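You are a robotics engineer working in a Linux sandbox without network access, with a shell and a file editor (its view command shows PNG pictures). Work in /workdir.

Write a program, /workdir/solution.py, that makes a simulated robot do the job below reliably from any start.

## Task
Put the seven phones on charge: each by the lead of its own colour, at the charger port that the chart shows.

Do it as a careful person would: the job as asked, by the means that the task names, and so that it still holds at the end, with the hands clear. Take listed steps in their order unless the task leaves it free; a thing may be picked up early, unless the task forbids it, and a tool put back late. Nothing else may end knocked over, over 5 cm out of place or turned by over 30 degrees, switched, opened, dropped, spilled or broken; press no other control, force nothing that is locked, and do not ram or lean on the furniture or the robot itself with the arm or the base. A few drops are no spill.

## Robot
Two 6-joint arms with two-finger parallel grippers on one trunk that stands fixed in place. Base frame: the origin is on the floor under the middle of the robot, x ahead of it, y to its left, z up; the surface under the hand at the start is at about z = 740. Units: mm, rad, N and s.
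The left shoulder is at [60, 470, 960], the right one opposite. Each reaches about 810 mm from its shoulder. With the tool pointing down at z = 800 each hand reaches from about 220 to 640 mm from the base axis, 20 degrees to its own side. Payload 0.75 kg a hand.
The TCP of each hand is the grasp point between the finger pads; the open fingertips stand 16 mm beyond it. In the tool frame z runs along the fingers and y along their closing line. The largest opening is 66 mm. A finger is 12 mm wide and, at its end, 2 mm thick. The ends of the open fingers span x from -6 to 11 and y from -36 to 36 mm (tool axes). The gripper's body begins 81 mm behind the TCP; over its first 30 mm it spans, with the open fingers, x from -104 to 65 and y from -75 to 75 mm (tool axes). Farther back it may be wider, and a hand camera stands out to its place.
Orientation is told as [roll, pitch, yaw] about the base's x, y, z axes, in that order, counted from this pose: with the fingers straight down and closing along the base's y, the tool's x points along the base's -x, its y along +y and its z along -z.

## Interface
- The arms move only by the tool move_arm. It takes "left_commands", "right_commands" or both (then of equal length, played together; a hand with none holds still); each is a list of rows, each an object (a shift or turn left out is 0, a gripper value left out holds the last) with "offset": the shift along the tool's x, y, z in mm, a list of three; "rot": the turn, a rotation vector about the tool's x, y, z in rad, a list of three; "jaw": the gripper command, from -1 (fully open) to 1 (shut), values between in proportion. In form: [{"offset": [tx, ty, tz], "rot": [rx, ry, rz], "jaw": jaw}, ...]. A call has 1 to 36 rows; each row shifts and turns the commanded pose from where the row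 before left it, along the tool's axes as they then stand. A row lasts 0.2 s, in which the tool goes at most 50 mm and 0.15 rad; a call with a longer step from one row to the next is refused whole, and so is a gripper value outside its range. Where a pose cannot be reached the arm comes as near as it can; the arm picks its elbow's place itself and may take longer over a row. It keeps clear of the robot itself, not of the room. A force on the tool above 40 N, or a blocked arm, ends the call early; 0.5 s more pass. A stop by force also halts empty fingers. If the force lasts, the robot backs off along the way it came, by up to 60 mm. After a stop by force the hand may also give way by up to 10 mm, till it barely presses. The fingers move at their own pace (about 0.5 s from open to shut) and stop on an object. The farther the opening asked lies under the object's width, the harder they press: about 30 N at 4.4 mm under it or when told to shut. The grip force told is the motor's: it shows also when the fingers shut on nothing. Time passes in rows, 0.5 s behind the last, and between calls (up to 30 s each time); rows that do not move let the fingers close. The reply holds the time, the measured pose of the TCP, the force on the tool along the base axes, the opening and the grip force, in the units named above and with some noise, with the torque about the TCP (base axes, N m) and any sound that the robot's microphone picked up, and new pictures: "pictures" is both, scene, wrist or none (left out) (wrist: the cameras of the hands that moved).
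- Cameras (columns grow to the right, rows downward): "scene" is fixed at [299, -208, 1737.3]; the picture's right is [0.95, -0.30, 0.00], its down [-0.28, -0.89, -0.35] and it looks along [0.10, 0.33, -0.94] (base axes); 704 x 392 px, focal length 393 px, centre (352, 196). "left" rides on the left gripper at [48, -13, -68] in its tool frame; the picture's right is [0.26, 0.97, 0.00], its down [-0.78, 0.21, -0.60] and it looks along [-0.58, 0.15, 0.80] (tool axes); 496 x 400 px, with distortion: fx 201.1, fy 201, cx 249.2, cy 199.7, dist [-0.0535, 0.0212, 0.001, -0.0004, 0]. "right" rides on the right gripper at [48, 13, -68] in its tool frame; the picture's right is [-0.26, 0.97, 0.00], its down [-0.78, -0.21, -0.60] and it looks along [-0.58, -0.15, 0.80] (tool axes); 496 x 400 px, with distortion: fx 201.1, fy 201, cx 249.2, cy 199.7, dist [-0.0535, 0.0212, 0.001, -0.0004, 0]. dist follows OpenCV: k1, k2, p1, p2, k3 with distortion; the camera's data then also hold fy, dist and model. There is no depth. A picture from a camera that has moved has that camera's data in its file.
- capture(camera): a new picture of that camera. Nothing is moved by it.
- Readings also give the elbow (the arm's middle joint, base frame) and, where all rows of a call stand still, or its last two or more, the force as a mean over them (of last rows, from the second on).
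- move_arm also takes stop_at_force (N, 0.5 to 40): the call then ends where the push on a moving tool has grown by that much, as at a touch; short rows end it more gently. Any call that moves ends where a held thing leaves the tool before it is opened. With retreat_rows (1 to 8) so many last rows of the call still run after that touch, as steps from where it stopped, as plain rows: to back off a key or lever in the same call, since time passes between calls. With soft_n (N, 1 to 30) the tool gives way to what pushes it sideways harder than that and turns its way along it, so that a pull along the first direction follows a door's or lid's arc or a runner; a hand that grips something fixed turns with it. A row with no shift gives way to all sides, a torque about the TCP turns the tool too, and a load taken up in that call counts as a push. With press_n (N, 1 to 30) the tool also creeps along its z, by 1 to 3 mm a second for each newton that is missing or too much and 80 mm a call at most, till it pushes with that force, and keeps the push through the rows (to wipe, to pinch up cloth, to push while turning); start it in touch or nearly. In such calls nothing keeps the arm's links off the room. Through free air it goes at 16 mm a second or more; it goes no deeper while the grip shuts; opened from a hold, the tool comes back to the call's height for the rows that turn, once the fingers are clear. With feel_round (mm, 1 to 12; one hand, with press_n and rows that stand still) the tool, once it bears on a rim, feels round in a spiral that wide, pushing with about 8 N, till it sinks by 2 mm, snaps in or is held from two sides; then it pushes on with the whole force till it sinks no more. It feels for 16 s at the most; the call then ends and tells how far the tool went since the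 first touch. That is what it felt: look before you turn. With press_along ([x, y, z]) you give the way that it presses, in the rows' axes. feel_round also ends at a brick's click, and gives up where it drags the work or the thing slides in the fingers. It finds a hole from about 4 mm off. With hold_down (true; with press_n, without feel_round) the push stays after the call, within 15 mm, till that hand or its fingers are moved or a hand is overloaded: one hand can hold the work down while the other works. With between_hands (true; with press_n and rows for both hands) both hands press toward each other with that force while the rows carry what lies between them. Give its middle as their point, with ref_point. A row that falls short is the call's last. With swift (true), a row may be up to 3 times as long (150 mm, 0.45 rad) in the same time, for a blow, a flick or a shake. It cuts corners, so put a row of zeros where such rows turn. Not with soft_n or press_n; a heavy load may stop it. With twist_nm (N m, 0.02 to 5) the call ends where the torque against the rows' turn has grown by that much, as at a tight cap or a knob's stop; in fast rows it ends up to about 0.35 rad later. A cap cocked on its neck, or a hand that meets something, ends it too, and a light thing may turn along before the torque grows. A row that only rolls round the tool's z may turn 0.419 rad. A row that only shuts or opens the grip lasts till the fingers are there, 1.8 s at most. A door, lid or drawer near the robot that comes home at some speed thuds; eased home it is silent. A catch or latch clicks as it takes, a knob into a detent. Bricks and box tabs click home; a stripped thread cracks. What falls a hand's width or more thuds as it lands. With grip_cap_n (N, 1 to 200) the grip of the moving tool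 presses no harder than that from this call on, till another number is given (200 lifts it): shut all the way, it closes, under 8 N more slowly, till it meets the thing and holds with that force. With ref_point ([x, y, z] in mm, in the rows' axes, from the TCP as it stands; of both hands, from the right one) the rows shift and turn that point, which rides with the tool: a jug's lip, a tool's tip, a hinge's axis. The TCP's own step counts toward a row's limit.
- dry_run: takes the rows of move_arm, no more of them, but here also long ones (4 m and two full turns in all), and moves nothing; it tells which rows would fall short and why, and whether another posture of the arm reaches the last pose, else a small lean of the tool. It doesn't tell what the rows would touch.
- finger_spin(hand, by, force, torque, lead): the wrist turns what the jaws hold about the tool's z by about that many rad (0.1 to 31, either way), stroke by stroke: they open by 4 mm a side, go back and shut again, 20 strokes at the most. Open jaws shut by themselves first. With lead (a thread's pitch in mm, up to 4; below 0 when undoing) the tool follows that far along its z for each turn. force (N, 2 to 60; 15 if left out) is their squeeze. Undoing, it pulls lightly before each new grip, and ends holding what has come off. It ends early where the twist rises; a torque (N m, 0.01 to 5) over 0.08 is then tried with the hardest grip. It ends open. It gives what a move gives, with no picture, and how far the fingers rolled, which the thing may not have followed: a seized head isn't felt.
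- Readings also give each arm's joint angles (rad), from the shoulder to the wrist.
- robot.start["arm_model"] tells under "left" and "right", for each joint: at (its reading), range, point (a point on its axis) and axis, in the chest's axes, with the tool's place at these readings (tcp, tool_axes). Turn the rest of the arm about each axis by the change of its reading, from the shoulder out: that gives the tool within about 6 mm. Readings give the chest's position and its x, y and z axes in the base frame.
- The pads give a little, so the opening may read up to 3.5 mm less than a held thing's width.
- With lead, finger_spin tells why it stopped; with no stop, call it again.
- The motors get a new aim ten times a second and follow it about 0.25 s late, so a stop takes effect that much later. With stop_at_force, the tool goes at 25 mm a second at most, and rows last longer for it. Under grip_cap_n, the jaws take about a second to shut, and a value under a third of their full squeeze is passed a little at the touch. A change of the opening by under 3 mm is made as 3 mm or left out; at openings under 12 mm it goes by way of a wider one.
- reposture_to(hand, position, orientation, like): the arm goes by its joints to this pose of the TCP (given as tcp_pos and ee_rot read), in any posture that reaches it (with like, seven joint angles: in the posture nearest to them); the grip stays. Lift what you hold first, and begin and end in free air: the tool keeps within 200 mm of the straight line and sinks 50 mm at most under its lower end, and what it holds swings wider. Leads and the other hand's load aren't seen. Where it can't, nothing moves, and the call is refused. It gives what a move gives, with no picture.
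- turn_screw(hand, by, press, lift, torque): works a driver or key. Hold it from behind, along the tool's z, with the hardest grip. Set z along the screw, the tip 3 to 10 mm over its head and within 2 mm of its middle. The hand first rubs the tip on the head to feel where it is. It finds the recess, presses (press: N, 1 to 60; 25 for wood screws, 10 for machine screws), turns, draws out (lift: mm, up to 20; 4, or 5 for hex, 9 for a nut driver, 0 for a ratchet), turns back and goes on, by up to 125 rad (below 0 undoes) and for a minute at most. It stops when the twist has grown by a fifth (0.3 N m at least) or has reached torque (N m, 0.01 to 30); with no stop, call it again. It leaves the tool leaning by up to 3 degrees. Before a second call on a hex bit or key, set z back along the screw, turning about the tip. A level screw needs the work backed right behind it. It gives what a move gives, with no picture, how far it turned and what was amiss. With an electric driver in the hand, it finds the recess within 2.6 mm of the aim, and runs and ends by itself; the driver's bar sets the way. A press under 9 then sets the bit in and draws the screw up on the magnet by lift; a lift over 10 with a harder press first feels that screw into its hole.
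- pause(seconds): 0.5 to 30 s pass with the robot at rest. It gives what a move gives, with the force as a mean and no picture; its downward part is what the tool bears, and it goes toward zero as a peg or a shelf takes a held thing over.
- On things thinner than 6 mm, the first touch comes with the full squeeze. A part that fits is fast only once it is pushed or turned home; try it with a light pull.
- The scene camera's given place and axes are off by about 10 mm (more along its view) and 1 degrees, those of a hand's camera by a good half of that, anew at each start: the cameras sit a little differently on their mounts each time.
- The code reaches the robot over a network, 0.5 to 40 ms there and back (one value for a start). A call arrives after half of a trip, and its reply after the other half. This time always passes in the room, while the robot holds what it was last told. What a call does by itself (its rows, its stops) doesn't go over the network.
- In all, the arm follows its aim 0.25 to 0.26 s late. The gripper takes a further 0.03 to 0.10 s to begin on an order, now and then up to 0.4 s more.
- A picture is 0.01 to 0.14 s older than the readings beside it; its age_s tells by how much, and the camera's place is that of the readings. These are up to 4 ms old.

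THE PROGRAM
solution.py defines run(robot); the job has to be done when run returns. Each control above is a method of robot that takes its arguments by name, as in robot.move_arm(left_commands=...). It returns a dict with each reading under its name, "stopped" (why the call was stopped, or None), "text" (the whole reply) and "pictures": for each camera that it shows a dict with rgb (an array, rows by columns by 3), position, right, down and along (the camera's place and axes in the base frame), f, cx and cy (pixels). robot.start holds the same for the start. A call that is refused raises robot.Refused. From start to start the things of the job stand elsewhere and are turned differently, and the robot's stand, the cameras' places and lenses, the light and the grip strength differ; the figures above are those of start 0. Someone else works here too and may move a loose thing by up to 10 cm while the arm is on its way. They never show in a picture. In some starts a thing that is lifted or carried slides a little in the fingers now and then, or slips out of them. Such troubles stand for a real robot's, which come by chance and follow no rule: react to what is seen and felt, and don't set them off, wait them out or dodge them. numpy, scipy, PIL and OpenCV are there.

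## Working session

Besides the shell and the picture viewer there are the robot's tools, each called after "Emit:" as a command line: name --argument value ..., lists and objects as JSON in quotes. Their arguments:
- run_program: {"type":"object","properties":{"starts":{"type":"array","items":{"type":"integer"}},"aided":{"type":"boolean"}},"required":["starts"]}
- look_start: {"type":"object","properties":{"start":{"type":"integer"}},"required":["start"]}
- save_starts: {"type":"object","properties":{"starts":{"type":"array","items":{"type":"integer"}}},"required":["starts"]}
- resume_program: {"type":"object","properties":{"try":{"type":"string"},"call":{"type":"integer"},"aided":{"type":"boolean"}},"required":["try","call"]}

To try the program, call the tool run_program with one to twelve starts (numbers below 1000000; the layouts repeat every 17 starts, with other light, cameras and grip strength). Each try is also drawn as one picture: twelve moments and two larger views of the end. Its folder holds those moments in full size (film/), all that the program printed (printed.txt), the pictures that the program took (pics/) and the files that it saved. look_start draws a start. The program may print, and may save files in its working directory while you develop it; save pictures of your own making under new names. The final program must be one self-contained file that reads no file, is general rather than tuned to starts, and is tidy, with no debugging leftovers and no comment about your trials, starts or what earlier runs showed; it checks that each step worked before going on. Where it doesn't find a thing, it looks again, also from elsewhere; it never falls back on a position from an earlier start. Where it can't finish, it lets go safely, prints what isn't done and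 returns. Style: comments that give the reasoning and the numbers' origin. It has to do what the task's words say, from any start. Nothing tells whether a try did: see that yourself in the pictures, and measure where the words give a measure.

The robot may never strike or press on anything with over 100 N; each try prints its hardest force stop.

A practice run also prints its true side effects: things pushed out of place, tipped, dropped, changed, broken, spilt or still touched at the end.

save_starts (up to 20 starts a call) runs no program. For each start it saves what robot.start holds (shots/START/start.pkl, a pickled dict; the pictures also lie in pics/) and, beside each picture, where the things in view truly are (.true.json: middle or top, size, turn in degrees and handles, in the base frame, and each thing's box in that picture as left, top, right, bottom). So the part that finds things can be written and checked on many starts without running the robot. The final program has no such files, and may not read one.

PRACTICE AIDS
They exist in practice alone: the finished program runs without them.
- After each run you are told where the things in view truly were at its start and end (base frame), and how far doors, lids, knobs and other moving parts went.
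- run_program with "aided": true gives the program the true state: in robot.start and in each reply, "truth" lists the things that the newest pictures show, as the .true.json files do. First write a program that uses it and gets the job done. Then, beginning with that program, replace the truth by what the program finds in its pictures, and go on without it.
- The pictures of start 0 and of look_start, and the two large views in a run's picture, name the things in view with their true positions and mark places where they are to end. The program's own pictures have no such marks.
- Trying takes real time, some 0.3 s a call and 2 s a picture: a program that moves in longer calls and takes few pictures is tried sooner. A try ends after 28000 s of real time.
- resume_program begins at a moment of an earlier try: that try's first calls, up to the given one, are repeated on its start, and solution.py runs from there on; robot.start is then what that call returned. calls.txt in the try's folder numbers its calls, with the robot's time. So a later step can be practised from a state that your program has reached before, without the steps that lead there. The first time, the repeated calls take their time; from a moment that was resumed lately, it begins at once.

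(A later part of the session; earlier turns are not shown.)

View /workdir/v/a.png

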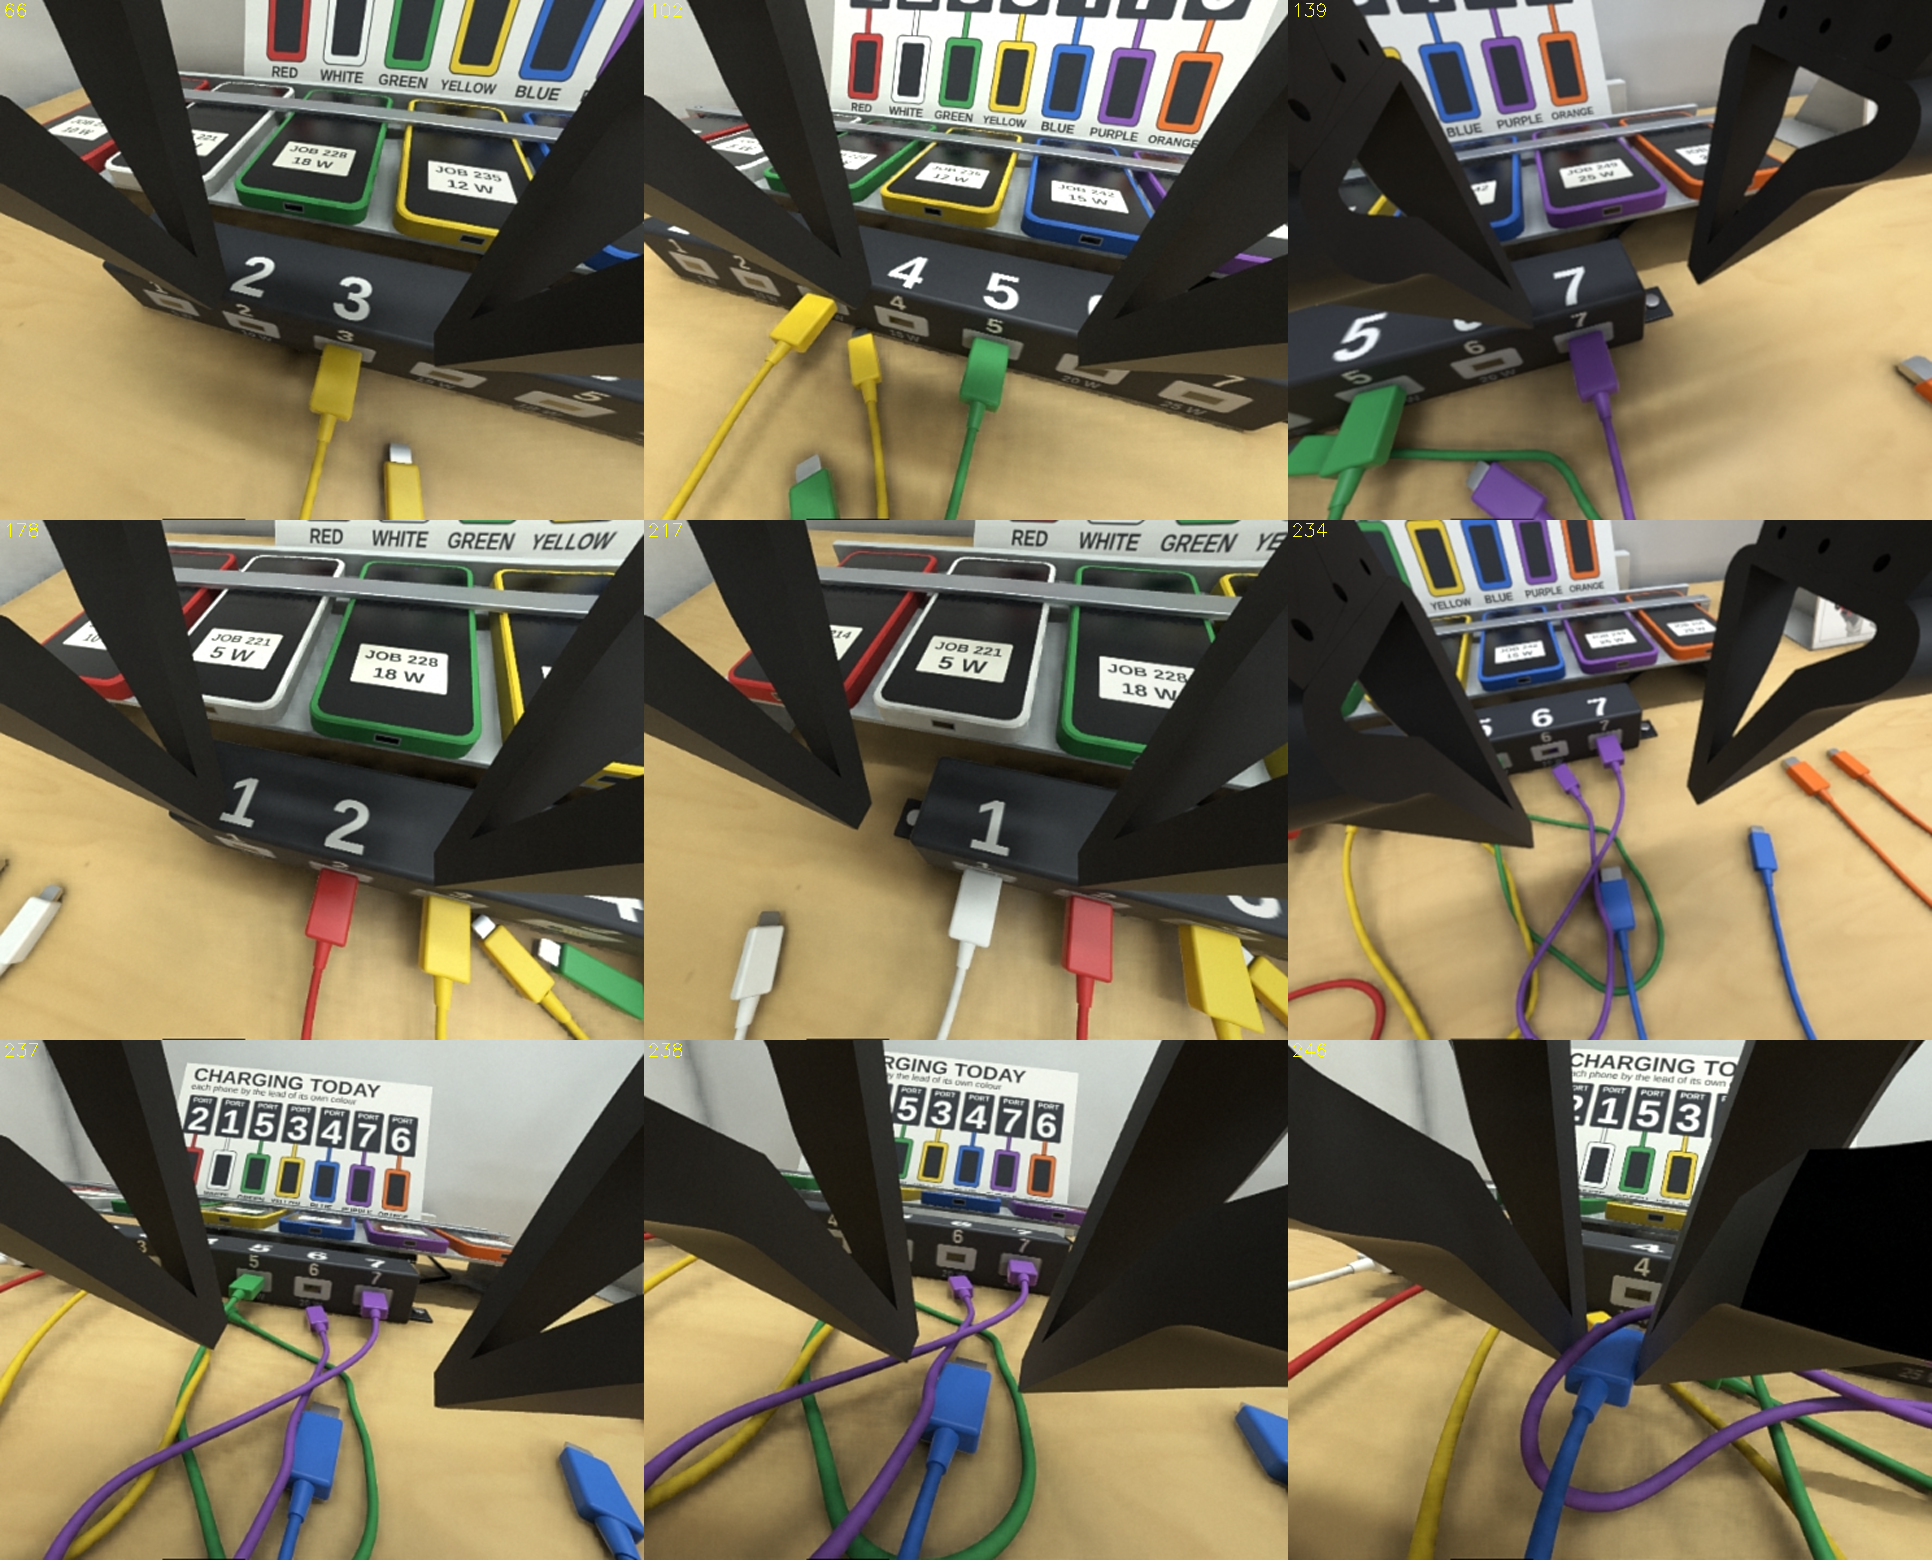

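```bash
cd /workdir; ls; wc -l src/*.py dev/*.py
```

```text
dev
pics
runs
shots
solution.py
src
start0
v
   208 src/a_geom.py
   164 src/b_station.py
    52 src/c_hand.py
   165 src/c_plugs.py
   250 src/d_arm.py
    98 src/e_hold.py
   158 src/f_job.py
    30 dev/base0.py
    17 dev/cam0.py
    83 dev/core.py
    53 dev/devbase.py
    25 dev/e1.py
    11 dev/e2.py
    31 dev/e3.py
    10 dev/e4.py
    24 dev/finger.py
    61 dev/finger2.py
    61 dev/finger3.py
    18 dev/fr1.py
    11 dev/fr2.py
    30 dev/glyph.py
    39 dev/hull.py
    29 dev/kin.py
    32 dev/lib.py
    13 dev/mont.py
    21 dev/ortho.py
    28 dev/ortho2.py
    12 dev/pics.py
    62 dev/sfm.py
     7 dev/snaps.py
    88 dev/stfit.py
    29 dev/t1.py
    12 dev/t10.py
    26 dev/t11.py
    10 dev/t12.py
    11 dev/t2.py
    27 dev/t3.py
    12 dev/t4.py
    15 dev/t5.py
    23 dev/t6.py
    44 dev/t7.py
    15 dev/t8.py
    16 dev/t9.py
  2131 total
```

```bash
cd /workdir; cat src/a_geom.py src/b_station.py
```

```text
from collections import namedtuple
from itertools import combinations

import cv2
import numpy as np
from scipy.spatial.transform import Rotation

X, Y, Z = np.eye(3)
DEG = np.pi / 180


# ---------------------------------------------------------------- geometry

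def turn(vector):
    return Rotation.from_rotvec(vector).as_matrix()


def turn_vector(matrix):
    return Rotation.from_matrix(matrix).as_rotvec()


def unit(v):
    return v / np.maximum(np.linalg.norm(v, axis=-1, keepdims=True), 1e-9)


class Pose:
    """A frame in its parent: calling it maps points, @ chains frames."""

    def __init__(self, R=np.eye(3), p=(0, 0, 0)):
        self.R, self.p = np.array(R, float), np.array(p, float)

    def __matmul__(self, other):
        return Pose(self.R @ other.R, self(other.p))

    def __call__(self, points):
        return np.asarray(points, float) @ self.R.T + self.p

    def inv(self):
        return Pose(self.R.T, -self.R.T @ self.p)

    def moved(self, step):
        """Shifted by step[:3] and turned in place by step[3:], in the parent's axes."""
        return Pose(turn(step[3:6]) @ self.R, self.p + step[:3])

    def shifted(self, shift):
        return Pose(self.R, self.p + shift)

    def minus(self, other):
        return np.r_[self.p - other.p, turn_vector(self.R @ other.R.T)]

    @property
    def heading(self):
        """Where the frame's y axis says that it faces, as an angle from the parent's x."""
        return np.arctan2(-self.R[0, 1], self.R[1, 1])


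def slopes(function, size):
    """Jacobian of function(step) at step = 0."""
    zero = function(np.zeros(size))
    return np.stack([(function(1e-5 * e) - zero) / 1e-5 for e in np.eye(size)], -1)


def spread(*sigmas):
    """Information matrix of independent errors with these standard deviations."""
    return np.diag(1 / np.hstack(sigmas) ** 2.0)


# ---------------------------------------------------------------- pictures

class Picture:
    def __init__(self, data):
        self.rgb = data["rgb"].astype(np.float32)
        # The strongest channel tells any colour from black, whatever its hue.
        self.value = self.rgb.max(2)
        self.focal = np.array([data["f"], data.get("fy", data["f"])])
        self.centre = np.array([data["cx"], data["cy"]])
        self.dist = np.array(data.get("dist", np.zeros(5)), float)
        axes = np.array([data["right"], data["down"], data["along"]], float).T
        self.told = Pose(Rotation.from_matrix(axes).as_matrix(), data["position"])
        self.likeness = {}

    def pixels(self, points):
        """Camera-frame points to pixels; what is behind or far aside lands outside."""
        xy = np.clip(points[..., :2] / np.maximum(points[..., 2:], 1.0), -2.2, 2.2)
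        x, y = xy[..., 0], xy[..., 1]
        k1, k2, p1, p2, k3 = self.dist
        r2 = x * x + y * y
        radial = 1 + r2 * (k1 + r2 * (k2 + r2 * k3))
        bent = np.stack([x * radial + 2 * p1 * x * y + p2 * (r2 + 2 * x * x),
                         y * radial + p1 * (r2 + 2 * y * y) + 2 * p2 * x * y], -1)
        return np.where((points[..., 2:] > 1.0) & (r2[..., None] < 4), bent * self.focal + self.centre, -1e3)

    def cover(self, solids):
        """Mask of the pixels that these convex solids (camera-frame corners) cover."""
        mask = np.zeros(self.value.shape, np.uint8)
        for corners in solids:
            hull = cv2.convexHull((corners[:, :2] / np.maximum(corners[:, 2:], 1)).astype(np.float32))[:, 0]
            rim = np.concatenate([np.linspace(a, b, 12) for a, b in zip(hull, np.roll(hull, -1, 0))])
            rim /= np.maximum(1, np.linalg.norm(rim, axis=1, keepdims=True) / 1.9)
            uv = self.pixels(10 * np.c_[rim, np.ones(len(rim))])
            cv2.fillPoly(mask, [np.round(8 * uv).astype(np.int32)], 1, shift=3)
        return mask

    def inside(self, uv, margin=3):
        return ((uv > margin) & (uv < np.array(self.value.shape[::-1]) - 1 - margin)).all(-1)


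def sample(image, uv, border=cv2.BORDER_REPLICATE):
    """The image at any array of pixel places."""
    flat = uv.reshape(-1, 2)
    grid = np.resize(flat, (len(flat) // 1024 + 1, 1024, 2)).astype(np.float32)
    values = cv2.remap(image, grid, None, cv2.INTER_LINEAR, borderMode=border)
    return values.reshape((-1,) + image.shape[2:])[:len(flat)].reshape(uv.shape[:-1] + image.shape[2:])


def find_edges(image, uv, normal, reach):
    """Nearest strong edge along each normal: its offset (px) and contrast.

    In a grey image only a rise counts; in a colour image any change does.
    """
    steps = np.arange(-reach - 1.5, reach + 1.6, 0.5)
    line = uv[:, None] + steps[:, None] * normal[:, None]
    across = (normal[:, ::-1] * [1, -1])[:, None]
    profile = sum(sample(image, line + s * across) for s in (-1, 0, 1)) / 3
    rise = profile[:, 4:] + profile[:, 3:-1] - profile[:, 1:-3] - profile[:, :-4]
    if image.ndim == 3:
        rise = np.linalg.norm(rise, axis=2)
    at = steps[2:-2]
    peak = (rise[:, 1:-1] >= rise[:, :-2]) & (rise[:, 1:-1] > rise[:, 2:])
    best = np.argmax(peak * rise[:, 1:-1] / (1 + (at[1:-1] / reach) ** 2), 1) + 1
    n = np.arange(len(uv))
    a, b, c = rise[n, best - 1], rise[n, best], rise[n, best + 1]
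    offset = at[best] + 0.25 * (a - c) / np.minimum(a - 2 * b + c, -1e-6)
    found = peak[n, best - 1] & (b > 0)
    return np.where(found, offset, 0), np.where(found, b / 2, 0)


class Edges:
    """Points on a thing's edges, each with the edge's direction and its brighter side."""

    def __init__(self):
        self.rows = np.zeros((0, 14))

    def line(self, a, b, bright, count, face=(0, 0, 0), room=50.0, tag=0):
        """face: the surface's normal; room: mm to the next edge, which blurs into this one."""
        a, b = np.array(a, float), np.array(b, float)
        rows = [np.r_[a + (b - a) * t, unit(b - a), unit(np.array(bright, float)), face, room, tag]
                for t in (np.arange(count) + 0.5) / count]
        self.rows = np.vstack([self.rows, rows])

    @property
    def points(self):
        return self.rows[:, :3]

    @property
    def tags(self):
        return self.rows[:, 13]

    def project(self, picture, camera):
        """Pixels, normals toward the bright side, and which edges face the camera large enough."""
        view = camera.inv()
        uv = picture.pixels(view(self.points))
        along = unit(picture.pixels(view(self.points + 0.1 * self.rows[:, 3:6])) - uv)
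        normal = along[:, ::-1] * [1, -1]
        scale = 10 * ((picture.pixels(view(self.points + 0.1 * self.rows[:, 6:9])) - uv) * normal).sum(1)
        face = self.rows[:, 9:12]
        facing = ((unit(camera.p - self.points) * face).sum(1) > 0.2) | ~face.any(1)
        shown = picture.inside(uv) & facing & (abs(scale) * self.rows[:, 12] > 2)
        return uv, normal * np.sign(scale)[:, None], shown


# information: what the pictures say of the pose; seated: tags of the edges that sit right;
# share: their part of all edges that should show.
Fit = namedtuple("Fit", "pose information seated share")


def fit_edges(views, guess, prior, reaches, start=None, eye=lambda pose: pose, faint=4.0, bloom=0.2):
    """Finds the pose that puts a thing's edges onto those in the pictures.

    views: (picture, image, edges, usable); usable(camera, edges, uv) says what is not hidden.
    eye(pose) is the camera in the thing's frame; prior is the information in the guess.
    """
    pose = start or guess
    for reach in reaches:
        information, pull, seated, count = np.zeros((6, 6)), np.zeros(6), [], 0
        for picture, image, edges, usable in views:
            uv, normal, shown = edges.project(picture, eye(pose))
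            if usable:
                shown &= usable(eye(pose), edges, uv)
            if shown.sum() < 3:
                continue
            points, normal = edges.points[shown], normal[shown]
            offset, contrast = find_edges(image, uv[shown], normal, reach)
            J = slopes(lambda step: (picture.pixels(eye(pose.moved(step)).inv()(points)) * normal).sum(1), 6)
            # Neighbouring points share their errors, so each counts as good to half a pixel only.
            weight = (contrast > faint) * np.minimum(1, contrast / (4 * faint)) / (1 + (offset / (0.3 * reach)) ** 2)
            weight /= max(0.5, 0.25 * reach) ** 2
            # Blur makes bright parts look fatter: each kind of edge may be off as a whole.
            kinds = edges.tags[shown][:, None] == np.unique(edges.tags)
            A = np.c_[J, offset, kinds]
            N = A.T @ (A * weight[:, None])
            N = N[:7, :7] - N[:7, 7:] @ np.linalg.solve(N[7:, 7:] + spread([bloom] * kinds.shape[1]), N[7:, :7])
            information += N[:6, :6]
            pull += N[:6, 6]
            count += shown.sum()
            seated += list(edges.tags[shown][(contrast > 2 * faint) & (abs(offset) < 0.6)])
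        pose = pose.moved(np.linalg.solve(information + prior, pull - prior @ pose.minus(guess)))
    return Fit(pose, information, np.array(seated), len(seated) / max(count, 1))


# ---------------------------------------------------------------- the charging station
# Its frame is the program's world: the origin is on the table under the middle port, x runs
# into the ports and y along them to the left. The sizes (mm) are the station's own, measured
# by triangulation from hand-camera pictures; where it stands is found anew each time.

TABLE_Z = 740.0  # in the base frame, as the robot's description gives it
PORT_PITCH, PORT_Z = 46.0, 20.16
CHARGER_TOP, CHARGER_DEPTH, CHARGER_HALF = 42.2, 42.0, 168.0
PHONE_PITCH, PHONE_X, SOCKET_Z, PHONE_TOP = 84.0, 49.6, 55.83, 61.3
RACK_X, RACK_HALF = 48.0, 305.0

# Outlines of the numerals on the charger's top (mm to the right, mm behind its face).
# The chart is set in the same type.
DIGITS = {
    1: "-1.5,26.1 -7.2,22.3 -6.9,19.1 -1.9,22 -1.6,7.4 -7,7.3 -6.8,4.1 7.4,4.1 7.3,7.2 2.8,7.3 2.3,8.3 "
       "2.5,25.8",
    2: "-3.8,25.7 -6.7,23.3 -7.8,19.8 -3.8,19.5 -2.2,22.1 0,22.5 2.2,21.3 2.1,18.2 -7.2,9.2 -8.1,4.4 6.8,4.3 "
       "6.8,7.8 -3.6,7.9 5.6,15.8 6.9,20 5.7,24 1.6,26.2",
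    3: "-1.3,26.4 -5.9,24.5 -8.1,20.3 -4.1,19.8 -1.6,22.6 2,21.9 2.2,17.9 -2.7,16.7 -2.6,13.9 2.7,12.8 "
       "2.7,8.3 -1.6,7.3 -4.3,10.5 -8.1,10.2 -7.2,7.1 -4.5,4.8 0.5,4 5.4,5.5 7.3,9.6 6.4,13.3 3.5,15.4 "
       "6.6,18.4 6.5,22.6 3.9,25.4",
    4: "0.6,26.1 -8.5,11.9 -8.4,8.7 1.2,8.6 1.3,4.2 5.2,4.2 5.4,8.4 8.1,8.7 8.1,11.6 5.3,12 5.5,26 / "
       "1.2,21.3 1.3,11.8 -5.2,11.7",
    5: "-6.6,26.1 -7.3,13.8 -3.7,13.7 -1.3,15.2 1.2,15.1 3.1,13.2 3.1,9.8 1.2,7.6 -2.2,7.7 -4.2,10.1 "
       "-8.1,9.7 -6.4,6.1 -2.3,4.1 3.6,4.7 7.2,8.6 7.1,15 3.2,18.8 -3,18.2 -2.8,22 -2,22.6 6.1,22.7 6.3,25.5 "
       "5.3,26.1",
    6: "1.1,26.3 -3,25.5 -5.8,23.1 -7.5,19.1 -7.7,12.1 -5.9,7 -2.5,4.4 2.1,4.3 5.8,6.5 7.2,10.5 6.6,15 "
       "4,17.7 0.3,18.3 -3.6,16.6 -3,20.2 -1.3,22.4 1.1,22.4 3.2,20.5 6.7,21.2 4.9,24.8 / -0.8,14.9 1.9,14.3 "
       "3,11.8 2.5,8.6 0.2,7.3 -2.1,8 -3.3,10.3 -3.1,13.5",
    7: "7,26.2 -6.5,26.3 -7.8,25.5 -7.7,22.4 2.7,22.3 -3.1,12.1 -4.7,4.3 -0.4,4.3 1.3,12.5 7.2,22.9",
}
DIGITS = {n: [np.array([p.split(",") for p in loop.split()], float) for loop in text.split("/")]
          for n, text in DIGITS.items()}
DIGIT_MIDDLE = 15.2


def port_place(number):
    return np.array([0, PORT_PITCH * (4 - number), PORT_Z])


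def socket_place(slot):
    """Socket of the phone in this slot of the rack, counted from 0 at the left."""
    return np.array([PHONE_X, PHONE_PITCH * (3 - slot), SOCKET_Z])


def station_edges():
    edges = Edges()

    def frame(middle, width, height, inward, corner, counts, room, tag):
        for s in (1, -1):
            w, h = (width / 2 - corner) * Y, (height / 2 - corner) * Z
            top, side = middle + s * height / 2 * Z, middle + s * width / 2 * Y
            edges.line(top - w, top + w, -inward * s * Z, counts[0], -X, room, tag)
            edges.line(side - h, side + h, -inward * s * Y, counts[1], -X, room, tag + 0.5)

    for number, loops in DIGITS.items():
        port = port_place(number)
        foot = port[1] * Y
        frame(port, 28.22, 16.32, 1, 2.0, (8, 5), 5.7, 0)  # light bezel
        frame(port, 13.34, 5.73, -1, 1.0, (4, 2), 3.3, 1)  # dark mouth
        edges.line(foot - 23 * Y, foot + 23 * Y, -Z, 4, -X, 7, 2)
        for loop in loops:
            top = foot + np.c_[loop[:, 1], -loop[:, 0], np.full(len(loop), CHARGER_TOP)]
            # The face repeats the numeral at 0.45 of that size.
            face = foot + np.c_[0 * loop[:, 0], -0.446 * loop[:, 0], 28.66 + 0.446 * loop[:, 1]]
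            for outline, normal, room, tag in ((top, Z, 4.0, 3), (face, -X, 2.0, 4)):
                for a, b in zip(outline, np.roll(outline, -1, 0)):
                    length = np.linalg.norm(b - a)
                    if length > 1.5:
                        edges.line(a, b, np.cross(normal, b - a), max(1, int(length / 3)), normal, room,
                                   tag + 0.5 * (abs(b - a)[1] < 0.7 * length))
        socket = socket_place(number - 1)
        frame(socket, 9.12, 3.1, -1, 0.8, (4, 2), 2.2, 5)
        top = np.array([0, socket[1], PHONE_TOP])
        edges.line(top + [52.95, -22, 0], top + [52.95, 22, 0], -X, 10, Z, 4, 6)  # screen in its case
        for s, x in ((1, 74.37), (-1, 104.15)):  # white label on the screen
            edges.line(top + [62, 31.75 * s, 0], top + [125, 31.75 * s, 0], s * Y, 8, Z, 4, 7)
            edges.line(top + [76, 21.39 * s, 0], top + [102, 21.39 * s, 0], -s * Y, 6, Z, 4, 8)
            edges.line(top + [x, -19, 0], top + [x, 19, 0], s * X, 8, Z, 4, 9)
    return edges


STATION = station_edges()


def behind_charger(eye, points):
    """Which points the charger hides from the eye."""
    x, z = points[:, 0], points[:, 2]
    over = [z + (eye[2] - z) * (x - rim) / np.maximum(x - eye[0], 1) for rim in (2, CHARGER_DEPTH - 2)]
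    return (x > CHARGER_DEPTH + 3) & (np.minimum(*over) < CHARGER_TOP) & (abs(points[:, 1]) < CHARGER_HALF)


def on_station(eye, ground):
    """Which points on the table lie under or, from the eye, behind the charger or the rack."""
    covered = False
    for front, half, top in ((0, CHARGER_HALF, CHARGER_TOP), (RACK_X, RACK_HALF, PHONE_TOP)):
        for z in (ground[..., 2], top / 2, top):
            at = ground + (eye - ground) * ((z - ground[..., 2]) / (eye[2] - ground[..., 2]))[..., None]
            covered = covered | ((at[..., 0] > front) & (abs(at[..., 1]) < half))
    return covered


def numeral_scores(flat, size, squeezes):
    """How well each numeral matches at each place of a flattened view, with `size` px to its mm."""
    half = int(15 * size)
    padded = cv2.copyMakeBorder(flat, half, half, half, half, cv2.BORDER_REPLICATE)
    scores = {}
    for number, loops in DIGITS.items():
        maps = []
        for squeeze in squeezes:
            stamp = np.zeros((8 * half + 4, 8 * half + 4), np.float32)
            cv2.fillPoly(stamp, [np.round((loop - [0, DIGIT_MIDDLE]) @ squeeze * [1, -1] * 4 * size + 4 * half + 1.5)
                                 .astype(np.int32) for loop in loops], 1)
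            stamp = cv2.GaussianBlur(cv2.resize(stamp, None, fx=0.25, fy=0.25, interpolation=cv2.INTER_AREA),
                                     (0, 0), 0.8 * size)
            maps.append(cv2.matchTemplate(padded, stamp, cv2.TM_CCOEFF_NORMED))
        scores[number] = np.max(maps, 0)
    return scores


def search_station(picture, camera, hidden):
    """Possible poses of the camera in the station's frame, given its rough pose in the base's.

    Ports and phones repeat, so only the numerals tell which part of the station is in view.
    They are sought in a top view, which the arm's error of some degrees stretches and shears.
    """
    x, y = np.meshgrid(np.arange(700, 320, -1.0), np.arange(450, -300, -1.0), indexing="ij")
    uv = picture.pixels(camera.inv()(np.stack([x, y, np.full_like(x, TABLE_Z + CHARGER_TOP)], -1)))
    top = sample(picture.value, uv)
    clear = picture.inside(uv) & (sample(hidden, uv) == 0) & (cv2.blur(top ** 2, (15, 15)) - cv2.blur(top, (15, 15)) ** 2 > 100)
    squeezes = [np.array([[1, 0], [shear, tall]]) * size
                for size in (0.88, 1, 1.14) for tall in (0.88, 1.14) for shear in (-0.15, 0.15)]
    pixels, scores = [], []
    for score in numeral_scores(top, 1.0, squeezes).values():
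        best = np.unravel_index(np.argmax(score * clear), score.shape)
        pixels.append(uv[best])
        scores.append(score[best])
    pixels = np.array(pixels)
    middles = np.array([[DIGIT_MIDDLE, port_place(n)[1], CHARGER_TOP] for n in DIGITS])
    prior = spread([300] * 3, [4 * DEG] * 3)

    def through(chosen, guess):
        pose = guess
        for _ in range(8):
            def misses(step):
                return (picture.pixels(pose.moved(step).inv()(middles[chosen])) - pixels[chosen]).ravel()
            J = slopes(misses, 6)
            pose = pose.moved(-np.linalg.solve(J.T @ J + prior, J.T @ misses(np.zeros(6)) + prior @ pose.minus(guess)))
        return pose

    groups = {}
    for pair in combinations(np.argsort(scores)[-5:], 2):
        ray = camera.R @ np.r_[(pixels[pair[0]] - picture.centre) / picture.focal, 1]
        guess = Pose(camera.R, middles[pair[0]] + ray * (camera.p[2] - TABLE_Z - CHARGER_TOP) / min(ray[2], -0.1))
        pose = through(list(pair), guess)
        if np.linalg.norm(pose.minus(guess)[3:]) < 15 * DEG:
            agree = np.linalg.norm(picture.pixels(pose.inv()(middles)) - pixels, axis=1) < 6
            groups[tuple(np.flatnonzero(agree))] = guess
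    poses = [through(list(group), groups[group]) for group in sorted(groups, key=len)[-2:] if len(group) > 1]
    # A row of points leaves the turn about that row open.
    return [Pose(turn(pitch * Y), middles[3]) @ pose.shifted(-middles[3])
            for pose in poses for pitch in np.arange(-6, 7, 3) * DEG]
```

```bash
cd /workdir; cat src/c_hand.py src/c_plugs.py
```

```text
# ---------------------------------------------------------------- the hand as its camera sees it

def nominal_mount(side):
    """The hand camera in the tool frame, as the robot's description gives it."""
    s = 1 if side == "left" else -1
    axes = np.array([[0.256 * s, 0.9667, 0], [-0.7756, 0.2054 * s, -0.597], [-0.5771, 0.1527 * s, 0.8023]])
    return Pose(Rotation.from_matrix(axes.T).as_matrix(), [47.6, -12.8 * s, -67.9])


def finger_edges(side, opening):
    """The straight stretches of the fingers' outline in the tool frame (measured in pictures)."""
    edges = Edges()
    for s in (1, -1):
        def at(x, y, z):
            return np.array([x, s * (y + opening / 2 - 0.12), z])
        # The camera sits over one finger, whose inner side shows only when it is wide open.
        if (s == 1) == (side == "left") or opening > 60:
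            edges.line(at(-0.42, 0, 16), at(-18.73, 5.1, -34), [-1, -s, 0], 25)
            edges.line(at(1.5, 0, 16), at(7, 0, 16), [0, -s, 1], 5)
        edges.line(at(9.29, 2.14, 16), at(15.27, 15.29, -14), [1, 0, 1], 20)
    return edges


# Two convex solids round a finger's blade and knuckle, with y counted from its inner face.
FINGER = [np.array([[-0.4, -0.1, 16], [9.3, -0.1, 16], [9.3, 2, 16], [-24, 7, -50], [19.7, 4.9, -23.8],
                    [17.8, 20, -27.3], [20.7, 28.1, -43.5], [-30.8, 75, -37.5]]),
          np.array([[10, 9, -22.3], [11.8, 24.5, -32.4], [28.1, 7, -48.4], [32.1, 21.4, -55], [-33, 85, -55],
                    [-21.2, 5.8, -55], [4, 28, -24.7], [25.9, 28.8, -43.9], [-20, 8, -90], [-30, 85, -90]])]


def finger_mask(picture, mount, opening, sides=(1, -1)):
    view = mount.inv()
    return picture.cover([view((part + opening / 2 * Y) * [1, s, 1]) for part in FINGER for s in sides])


def fit_mount(side, shots):
    """Where the camera really sits on the hand, from (picture, opening) pairs; None if unsure."""
    nominal = nominal_mount(side)
    views = [(picture, picture.value, finger_edges(side, opening), None) for picture, opening in shots]
    shifts = np.mgrid[-16:17:2, -16:17:2, -18:19:3].reshape(3, -1).T
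    score = -1e-4 * (shifts ** 2).sum(1)
    for picture, image, edges, _ in views:
        _, normal, _ = edges.project(picture, nominal)
        uv = picture.pixels(nominal.inv()(edges.points - shifts[:, None]))
        tone = cv2.GaussianBlur(np.log(image + 20), (0, 0), 2)
        score = score + (sample(tone, uv + 4 * normal) - sample(tone, uv - 4 * normal)).mean(1)
    fits = [fit_edges(views, nominal.shifted(shifts[i]), spread([8] * 3, [0.6 * DEG] * 3), (8, 6, 4, 3, 2, 2, 1.5))
            for i in np.argsort(-score)[:3]]
    best = max(fits, key=lambda fit: fit.share)
    return best.pose if best.share > 0.7 else None


# ---------------------------------------------------------------- colours and plugs

# The leads' colours in a picture that is balanced so that the table's wood reads WOOD.
WOOD = np.array([200.0, 165.0, 110.0])
COLOURS = {"red": (200, 64, 60), "white": (237, 237, 237), "green": (76, 156, 88), "yellow": (226, 192, 62),
           "blue": (68, 108, 195), "purple": (135, 88, 174), "orange": (228, 116, 58)}


def tint(rgb):
    """Place on the colour wheel, the same in light and shade."""
    r, g, b = np.moveaxis(np.asarray(rgb, np.float32), -1, 0)
    return np.stack([r - g, (r + g - 2 * b) / 3 ** 0.5], -1) / (r + g + b + 10)[..., None]


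def wood_in(picture):
    """The table's colour in this picture, or None if little of it shows."""
    r, g, b = picture.rgb.reshape(-1, 3).T
    wood = (r > 1.08 * g) & (r < 1.4 * g) & (g > 1.2 * b) & (g < 2 * b) & (b > 40) & (r < 250)
    return np.median(picture.rgb.reshape(-1, 3)[wood], 0) if wood.mean() > 0.1 else None


def likeness(picture, colour):
    """From -1 to 1: how surely each pixel has this colour."""
    if colour not in picture.likeness:
        here = tint(picture.balanced)

        # Sheen pales a colour and shade deepens it, so each is a stretch of a ray on the wheel.
        def distance(rgb, palest=0.72, deepest=1.5):
            ray = tint(rgb)
            depth = np.clip(here @ ray / (ray @ ray + 1e-6), palest, deepest)
            return np.hypot(here[..., 0] - depth * ray[0], here[..., 1] - depth * ray[1])

        rivals = [distance(rgb) for name, rgb in COLOURS.items() if name != colour] + [distance(WOOD, 0.85, 1.2)]
        margin = np.min(rivals, 0) - distance(COLOURS[colour])
        # Black things have any tint, and bare metal has that of white.
        lit = (picture.balanced.max(-1) / max(COLOURS[colour]) - (0.45 if colour == "white" else 0.25)) / 0.1
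        picture.likeness[colour] = np.clip(np.minimum(margin / 0.05, lit), -1, 1).astype(np.float32)
    return picture.likeness[colour]


# A plug's frame: the origin is where the tongue leaves the body, x runs out along the tongue.
# The bodies are boxes with rounded edges; sizes in mm as measured in pictures.
Plug = namedtuple("Plug", "name length width height tongue")
WIDE = Plug("wide", 27.3, 16.4, 8.75, 9.0)
NARROW = Plug("narrow", 25.5, 12.7, 8.0, 6.5)
ROUNDING, SLEEVE = 1.15, 10.0  # edge radius; length of the sleeve round the cord


def corners(low, high):
    return np.array([[x, y, z] for x in (low[0], high[0]) for y in (low[1], high[1]) for z in (low[2], high[2])], float)


def body_corners(plug, grown=0.0):
    half = np.array([0, plug.width / 2, plug.height / 2]) + grown
    return corners(-half - plug.length * X, half)


def plug_outline(plug, eye):
    """The body's outline as seen from `eye` (plug frame), without where the cord crosses it."""
    edges, axes = Edges(), np.eye(3)
    half = np.array([plug.length, plug.width, plug.height]) / 2 - ROUNDING
    for a, b, c in ((0, 1, 2), (1, 2, 0), (2, 0, 1)):
        for s, t in ((1, 1), (1, -1), (-1, 1), (-1, -1)):
            core = s * half[b] * axes[b] + t * half[c] * axes[c] - plug.length / 2 * X
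            view = (eye - core) * (1 - axes[a])
            lean = ROUNDING / np.linalg.norm(view)
            for side in (1, -1):
                out = lean * unit(view) + side * np.sqrt(1 - lean ** 2) * np.cross(axes[a], unit(view))
                if out[b] * s > 0 and out[c] * t > 0:
                    middle, reach = core + ROUNDING * out, (half[a] - 0.3) * axes[a]
                    edges.line(middle - reach, middle + reach, -out, int(2 * half[a]))
    rays = unit(eye - edges.points)
    cord = np.outer(np.linspace(-plug.length - SLEEVE - 10, -plug.length - 1, 12), X)
    apart = np.linalg.norm(np.cross(cord[:, None] - edges.points, rays), axis=2).min(0)
    edges.rows = edges.rows[apart > 4]
    return edges


def fit_plug(picture, camera, colour, plug, guess, prior, reach=4.0, hidden=None):
    """Refines a plug's pose in the frame that `camera` is given in."""
    hidden = cv2.dilate(picture.fingers if hidden is None else hidden, np.ones((3, 3)), iterations=2)

    def eye(pose):
        return pose.inv() @ camera

    def usable(_camera, _edges, uv):
        return sample(hidden, uv) == 0

    # The colour's likeness pulls in from afar; the picture's own edges are then more exact.
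    like = 50 * cv2.GaussianBlur(likeness(picture, colour), (0, 0), 1)
    pose = guess
    for image, reaches in ((like, (reach, reach)), (like, (3, 2)), (picture.balanced, (1.5, 1.5, 1.2))):
        views = [(picture, image, plug_outline(plug, eye(pose).p), usable)]
        fit = fit_edges(views, guess, prior, reaches, pose, eye, faint=6.0, bloom=0.15)
        pose = fit.pose
    return fit


class Sighting(namedtuple("Sighting", "score plug pose")):
    @property
    def middle(self):
        return self.pose(-self.plug.length / 2 * X)


def match_body(patch, colour, slant):
    """Score and pose of a plug's middle in a top view of likeness, 1 px to the mm, about its centre."""
    plug = Plug("either", *(np.add(WIDE[1:], NARROW[1:]) / 2))
    matches = []
    for heading in np.arange(0, 360, 10) * DEG:
        pose = Pose(turn(heading * Z)) @ Pose(p=plug.length / 2 * X)

        def shape(points):
            flat = pose(points)[:, :2] - points[:, 2:] * slant
            hull = cv2.convexHull(np.round(8 * (flat[:, ::-1] + 45)).astype(np.int32))
            return cv2.fillConvexPoly(np.zeros((91, 91), np.uint8), hull, 1, shift=3) > 0

        body, rim = shape(body_corners(plug, -1.0)), shape(body_corners(plug, 3.0))
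        # The cord tells the back from the front.
        cord = shape(corners([-plug.length - SLEEVE - 5, -1, -1], [-plug.length, 1, 1])) & ~body
        rim &= ~shape(body_corners(plug, 1.0)) & ~shape(corners([-plug.length - SLEEVE, -4, -3], [0, 4, 3]))
        if colour == "white":
            rim &= ~shape(corners([0, -6, -2], [plug.tongue, 6, 2]))
        kernel = 0.45 * body / body.sum() - 0.4 * rim / rim.sum() + 0.15 * cord / max(cord.sum(), 1)
        score = cv2.matchTemplate(patch, kernel.astype(np.float32), cv2.TM_CCORR)
        i, j = np.unravel_index(np.argmax(score), score.shape)
        matches.append((float(score[i, j]), Pose(pose.R, [i - 15, j - 15, 0])))
    return max(matches, key=lambda match: match[0])


def spot_plugs(picture, camera, colour, around, radius, covered=0):
    """Plugs of this colour that lie on the table near the point `around`, best first."""
    low = around - radius
    x, y = np.mgrid[:2 * radius, :2 * radius]
    ground = np.stack([x + low[0], y + low[1], np.full(x.shape, 4.0)], -1)
    uv = picture.pixels(camera.inv()(ground))
    # Flatter than 20 degrees, or from afar, a plug is too few pixels to judge.
    rays = camera.p - ground
    seen = (picture.inside(uv) & (sample(picture.fingers | covered, uv) == 0) & (unit(rays)[..., 2] > 0.33)
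            & (np.linalg.norm(rays, axis=-1) < 380) & ~on_station(camera.p, ground))
    like = np.pad(sample(likeness(picture, colour), uv) * seen, 70)
    # Cords are 4 mm thick and vanish under this opening; bodies do not.
    lumps = cv2.morphologyEx((like > 0).astype(np.uint8), cv2.MORPH_OPEN, cv2.getStructuringElement(2, (9, 9)))
    sightings = []
    for _ in range(8):
        if not lumps.any():
            break
        i, j = np.unravel_index(np.argmax(cv2.blur(lumps.astype(np.float32), (15, 15)) * lumps), lumps.shape)
        middle = np.array([low[0] + i - 70, low[1] + j - 70, 4.0])
        ray = camera.p - middle
        score, match = match_body(like[i - 60:i + 61, j - 60:j + 61], colour, ray[:2] / ray[2])
        cv2.circle(lumps, (int(j), int(i)), 12, 0, -1)
        cv2.circle(lumps, (int(j + match.p[1]), int(i + match.p[0])), 20, 0, -1)
        if score > 0.55:
            # Colour bleeds too much to tell the two kinds apart; their edges do it.
            fits = {plug: fit_plug(picture, camera, colour, plug, match.shifted(middle) @ Pose(p=plug.length / 2 * X),
                                   spread(3, 3, 1, 3 * DEG, 3 * DEG, 10 * DEG)) for plug in (WIDE, NARROW)}
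            plug = max(fits, key=lambda kind: fits[kind].share)
            DBG.append((score,[round(f.share,2) for f in fits.values()],len(fits[plug].seated)))
            sightings.append(Sighting((score + fits[plug].share) / 2, plug, fits[plug].pose))
    # One body also matches, less well, when it is taken the wrong way round or half off.
    sightings.sort(key=lambda sighting: -sighting.score)
    return [one for k, one in enumerate(sightings) if one.score > 0.55
            and all(np.linalg.norm(one.middle - better.middle) > 14 for better in sightings[:k])]
```

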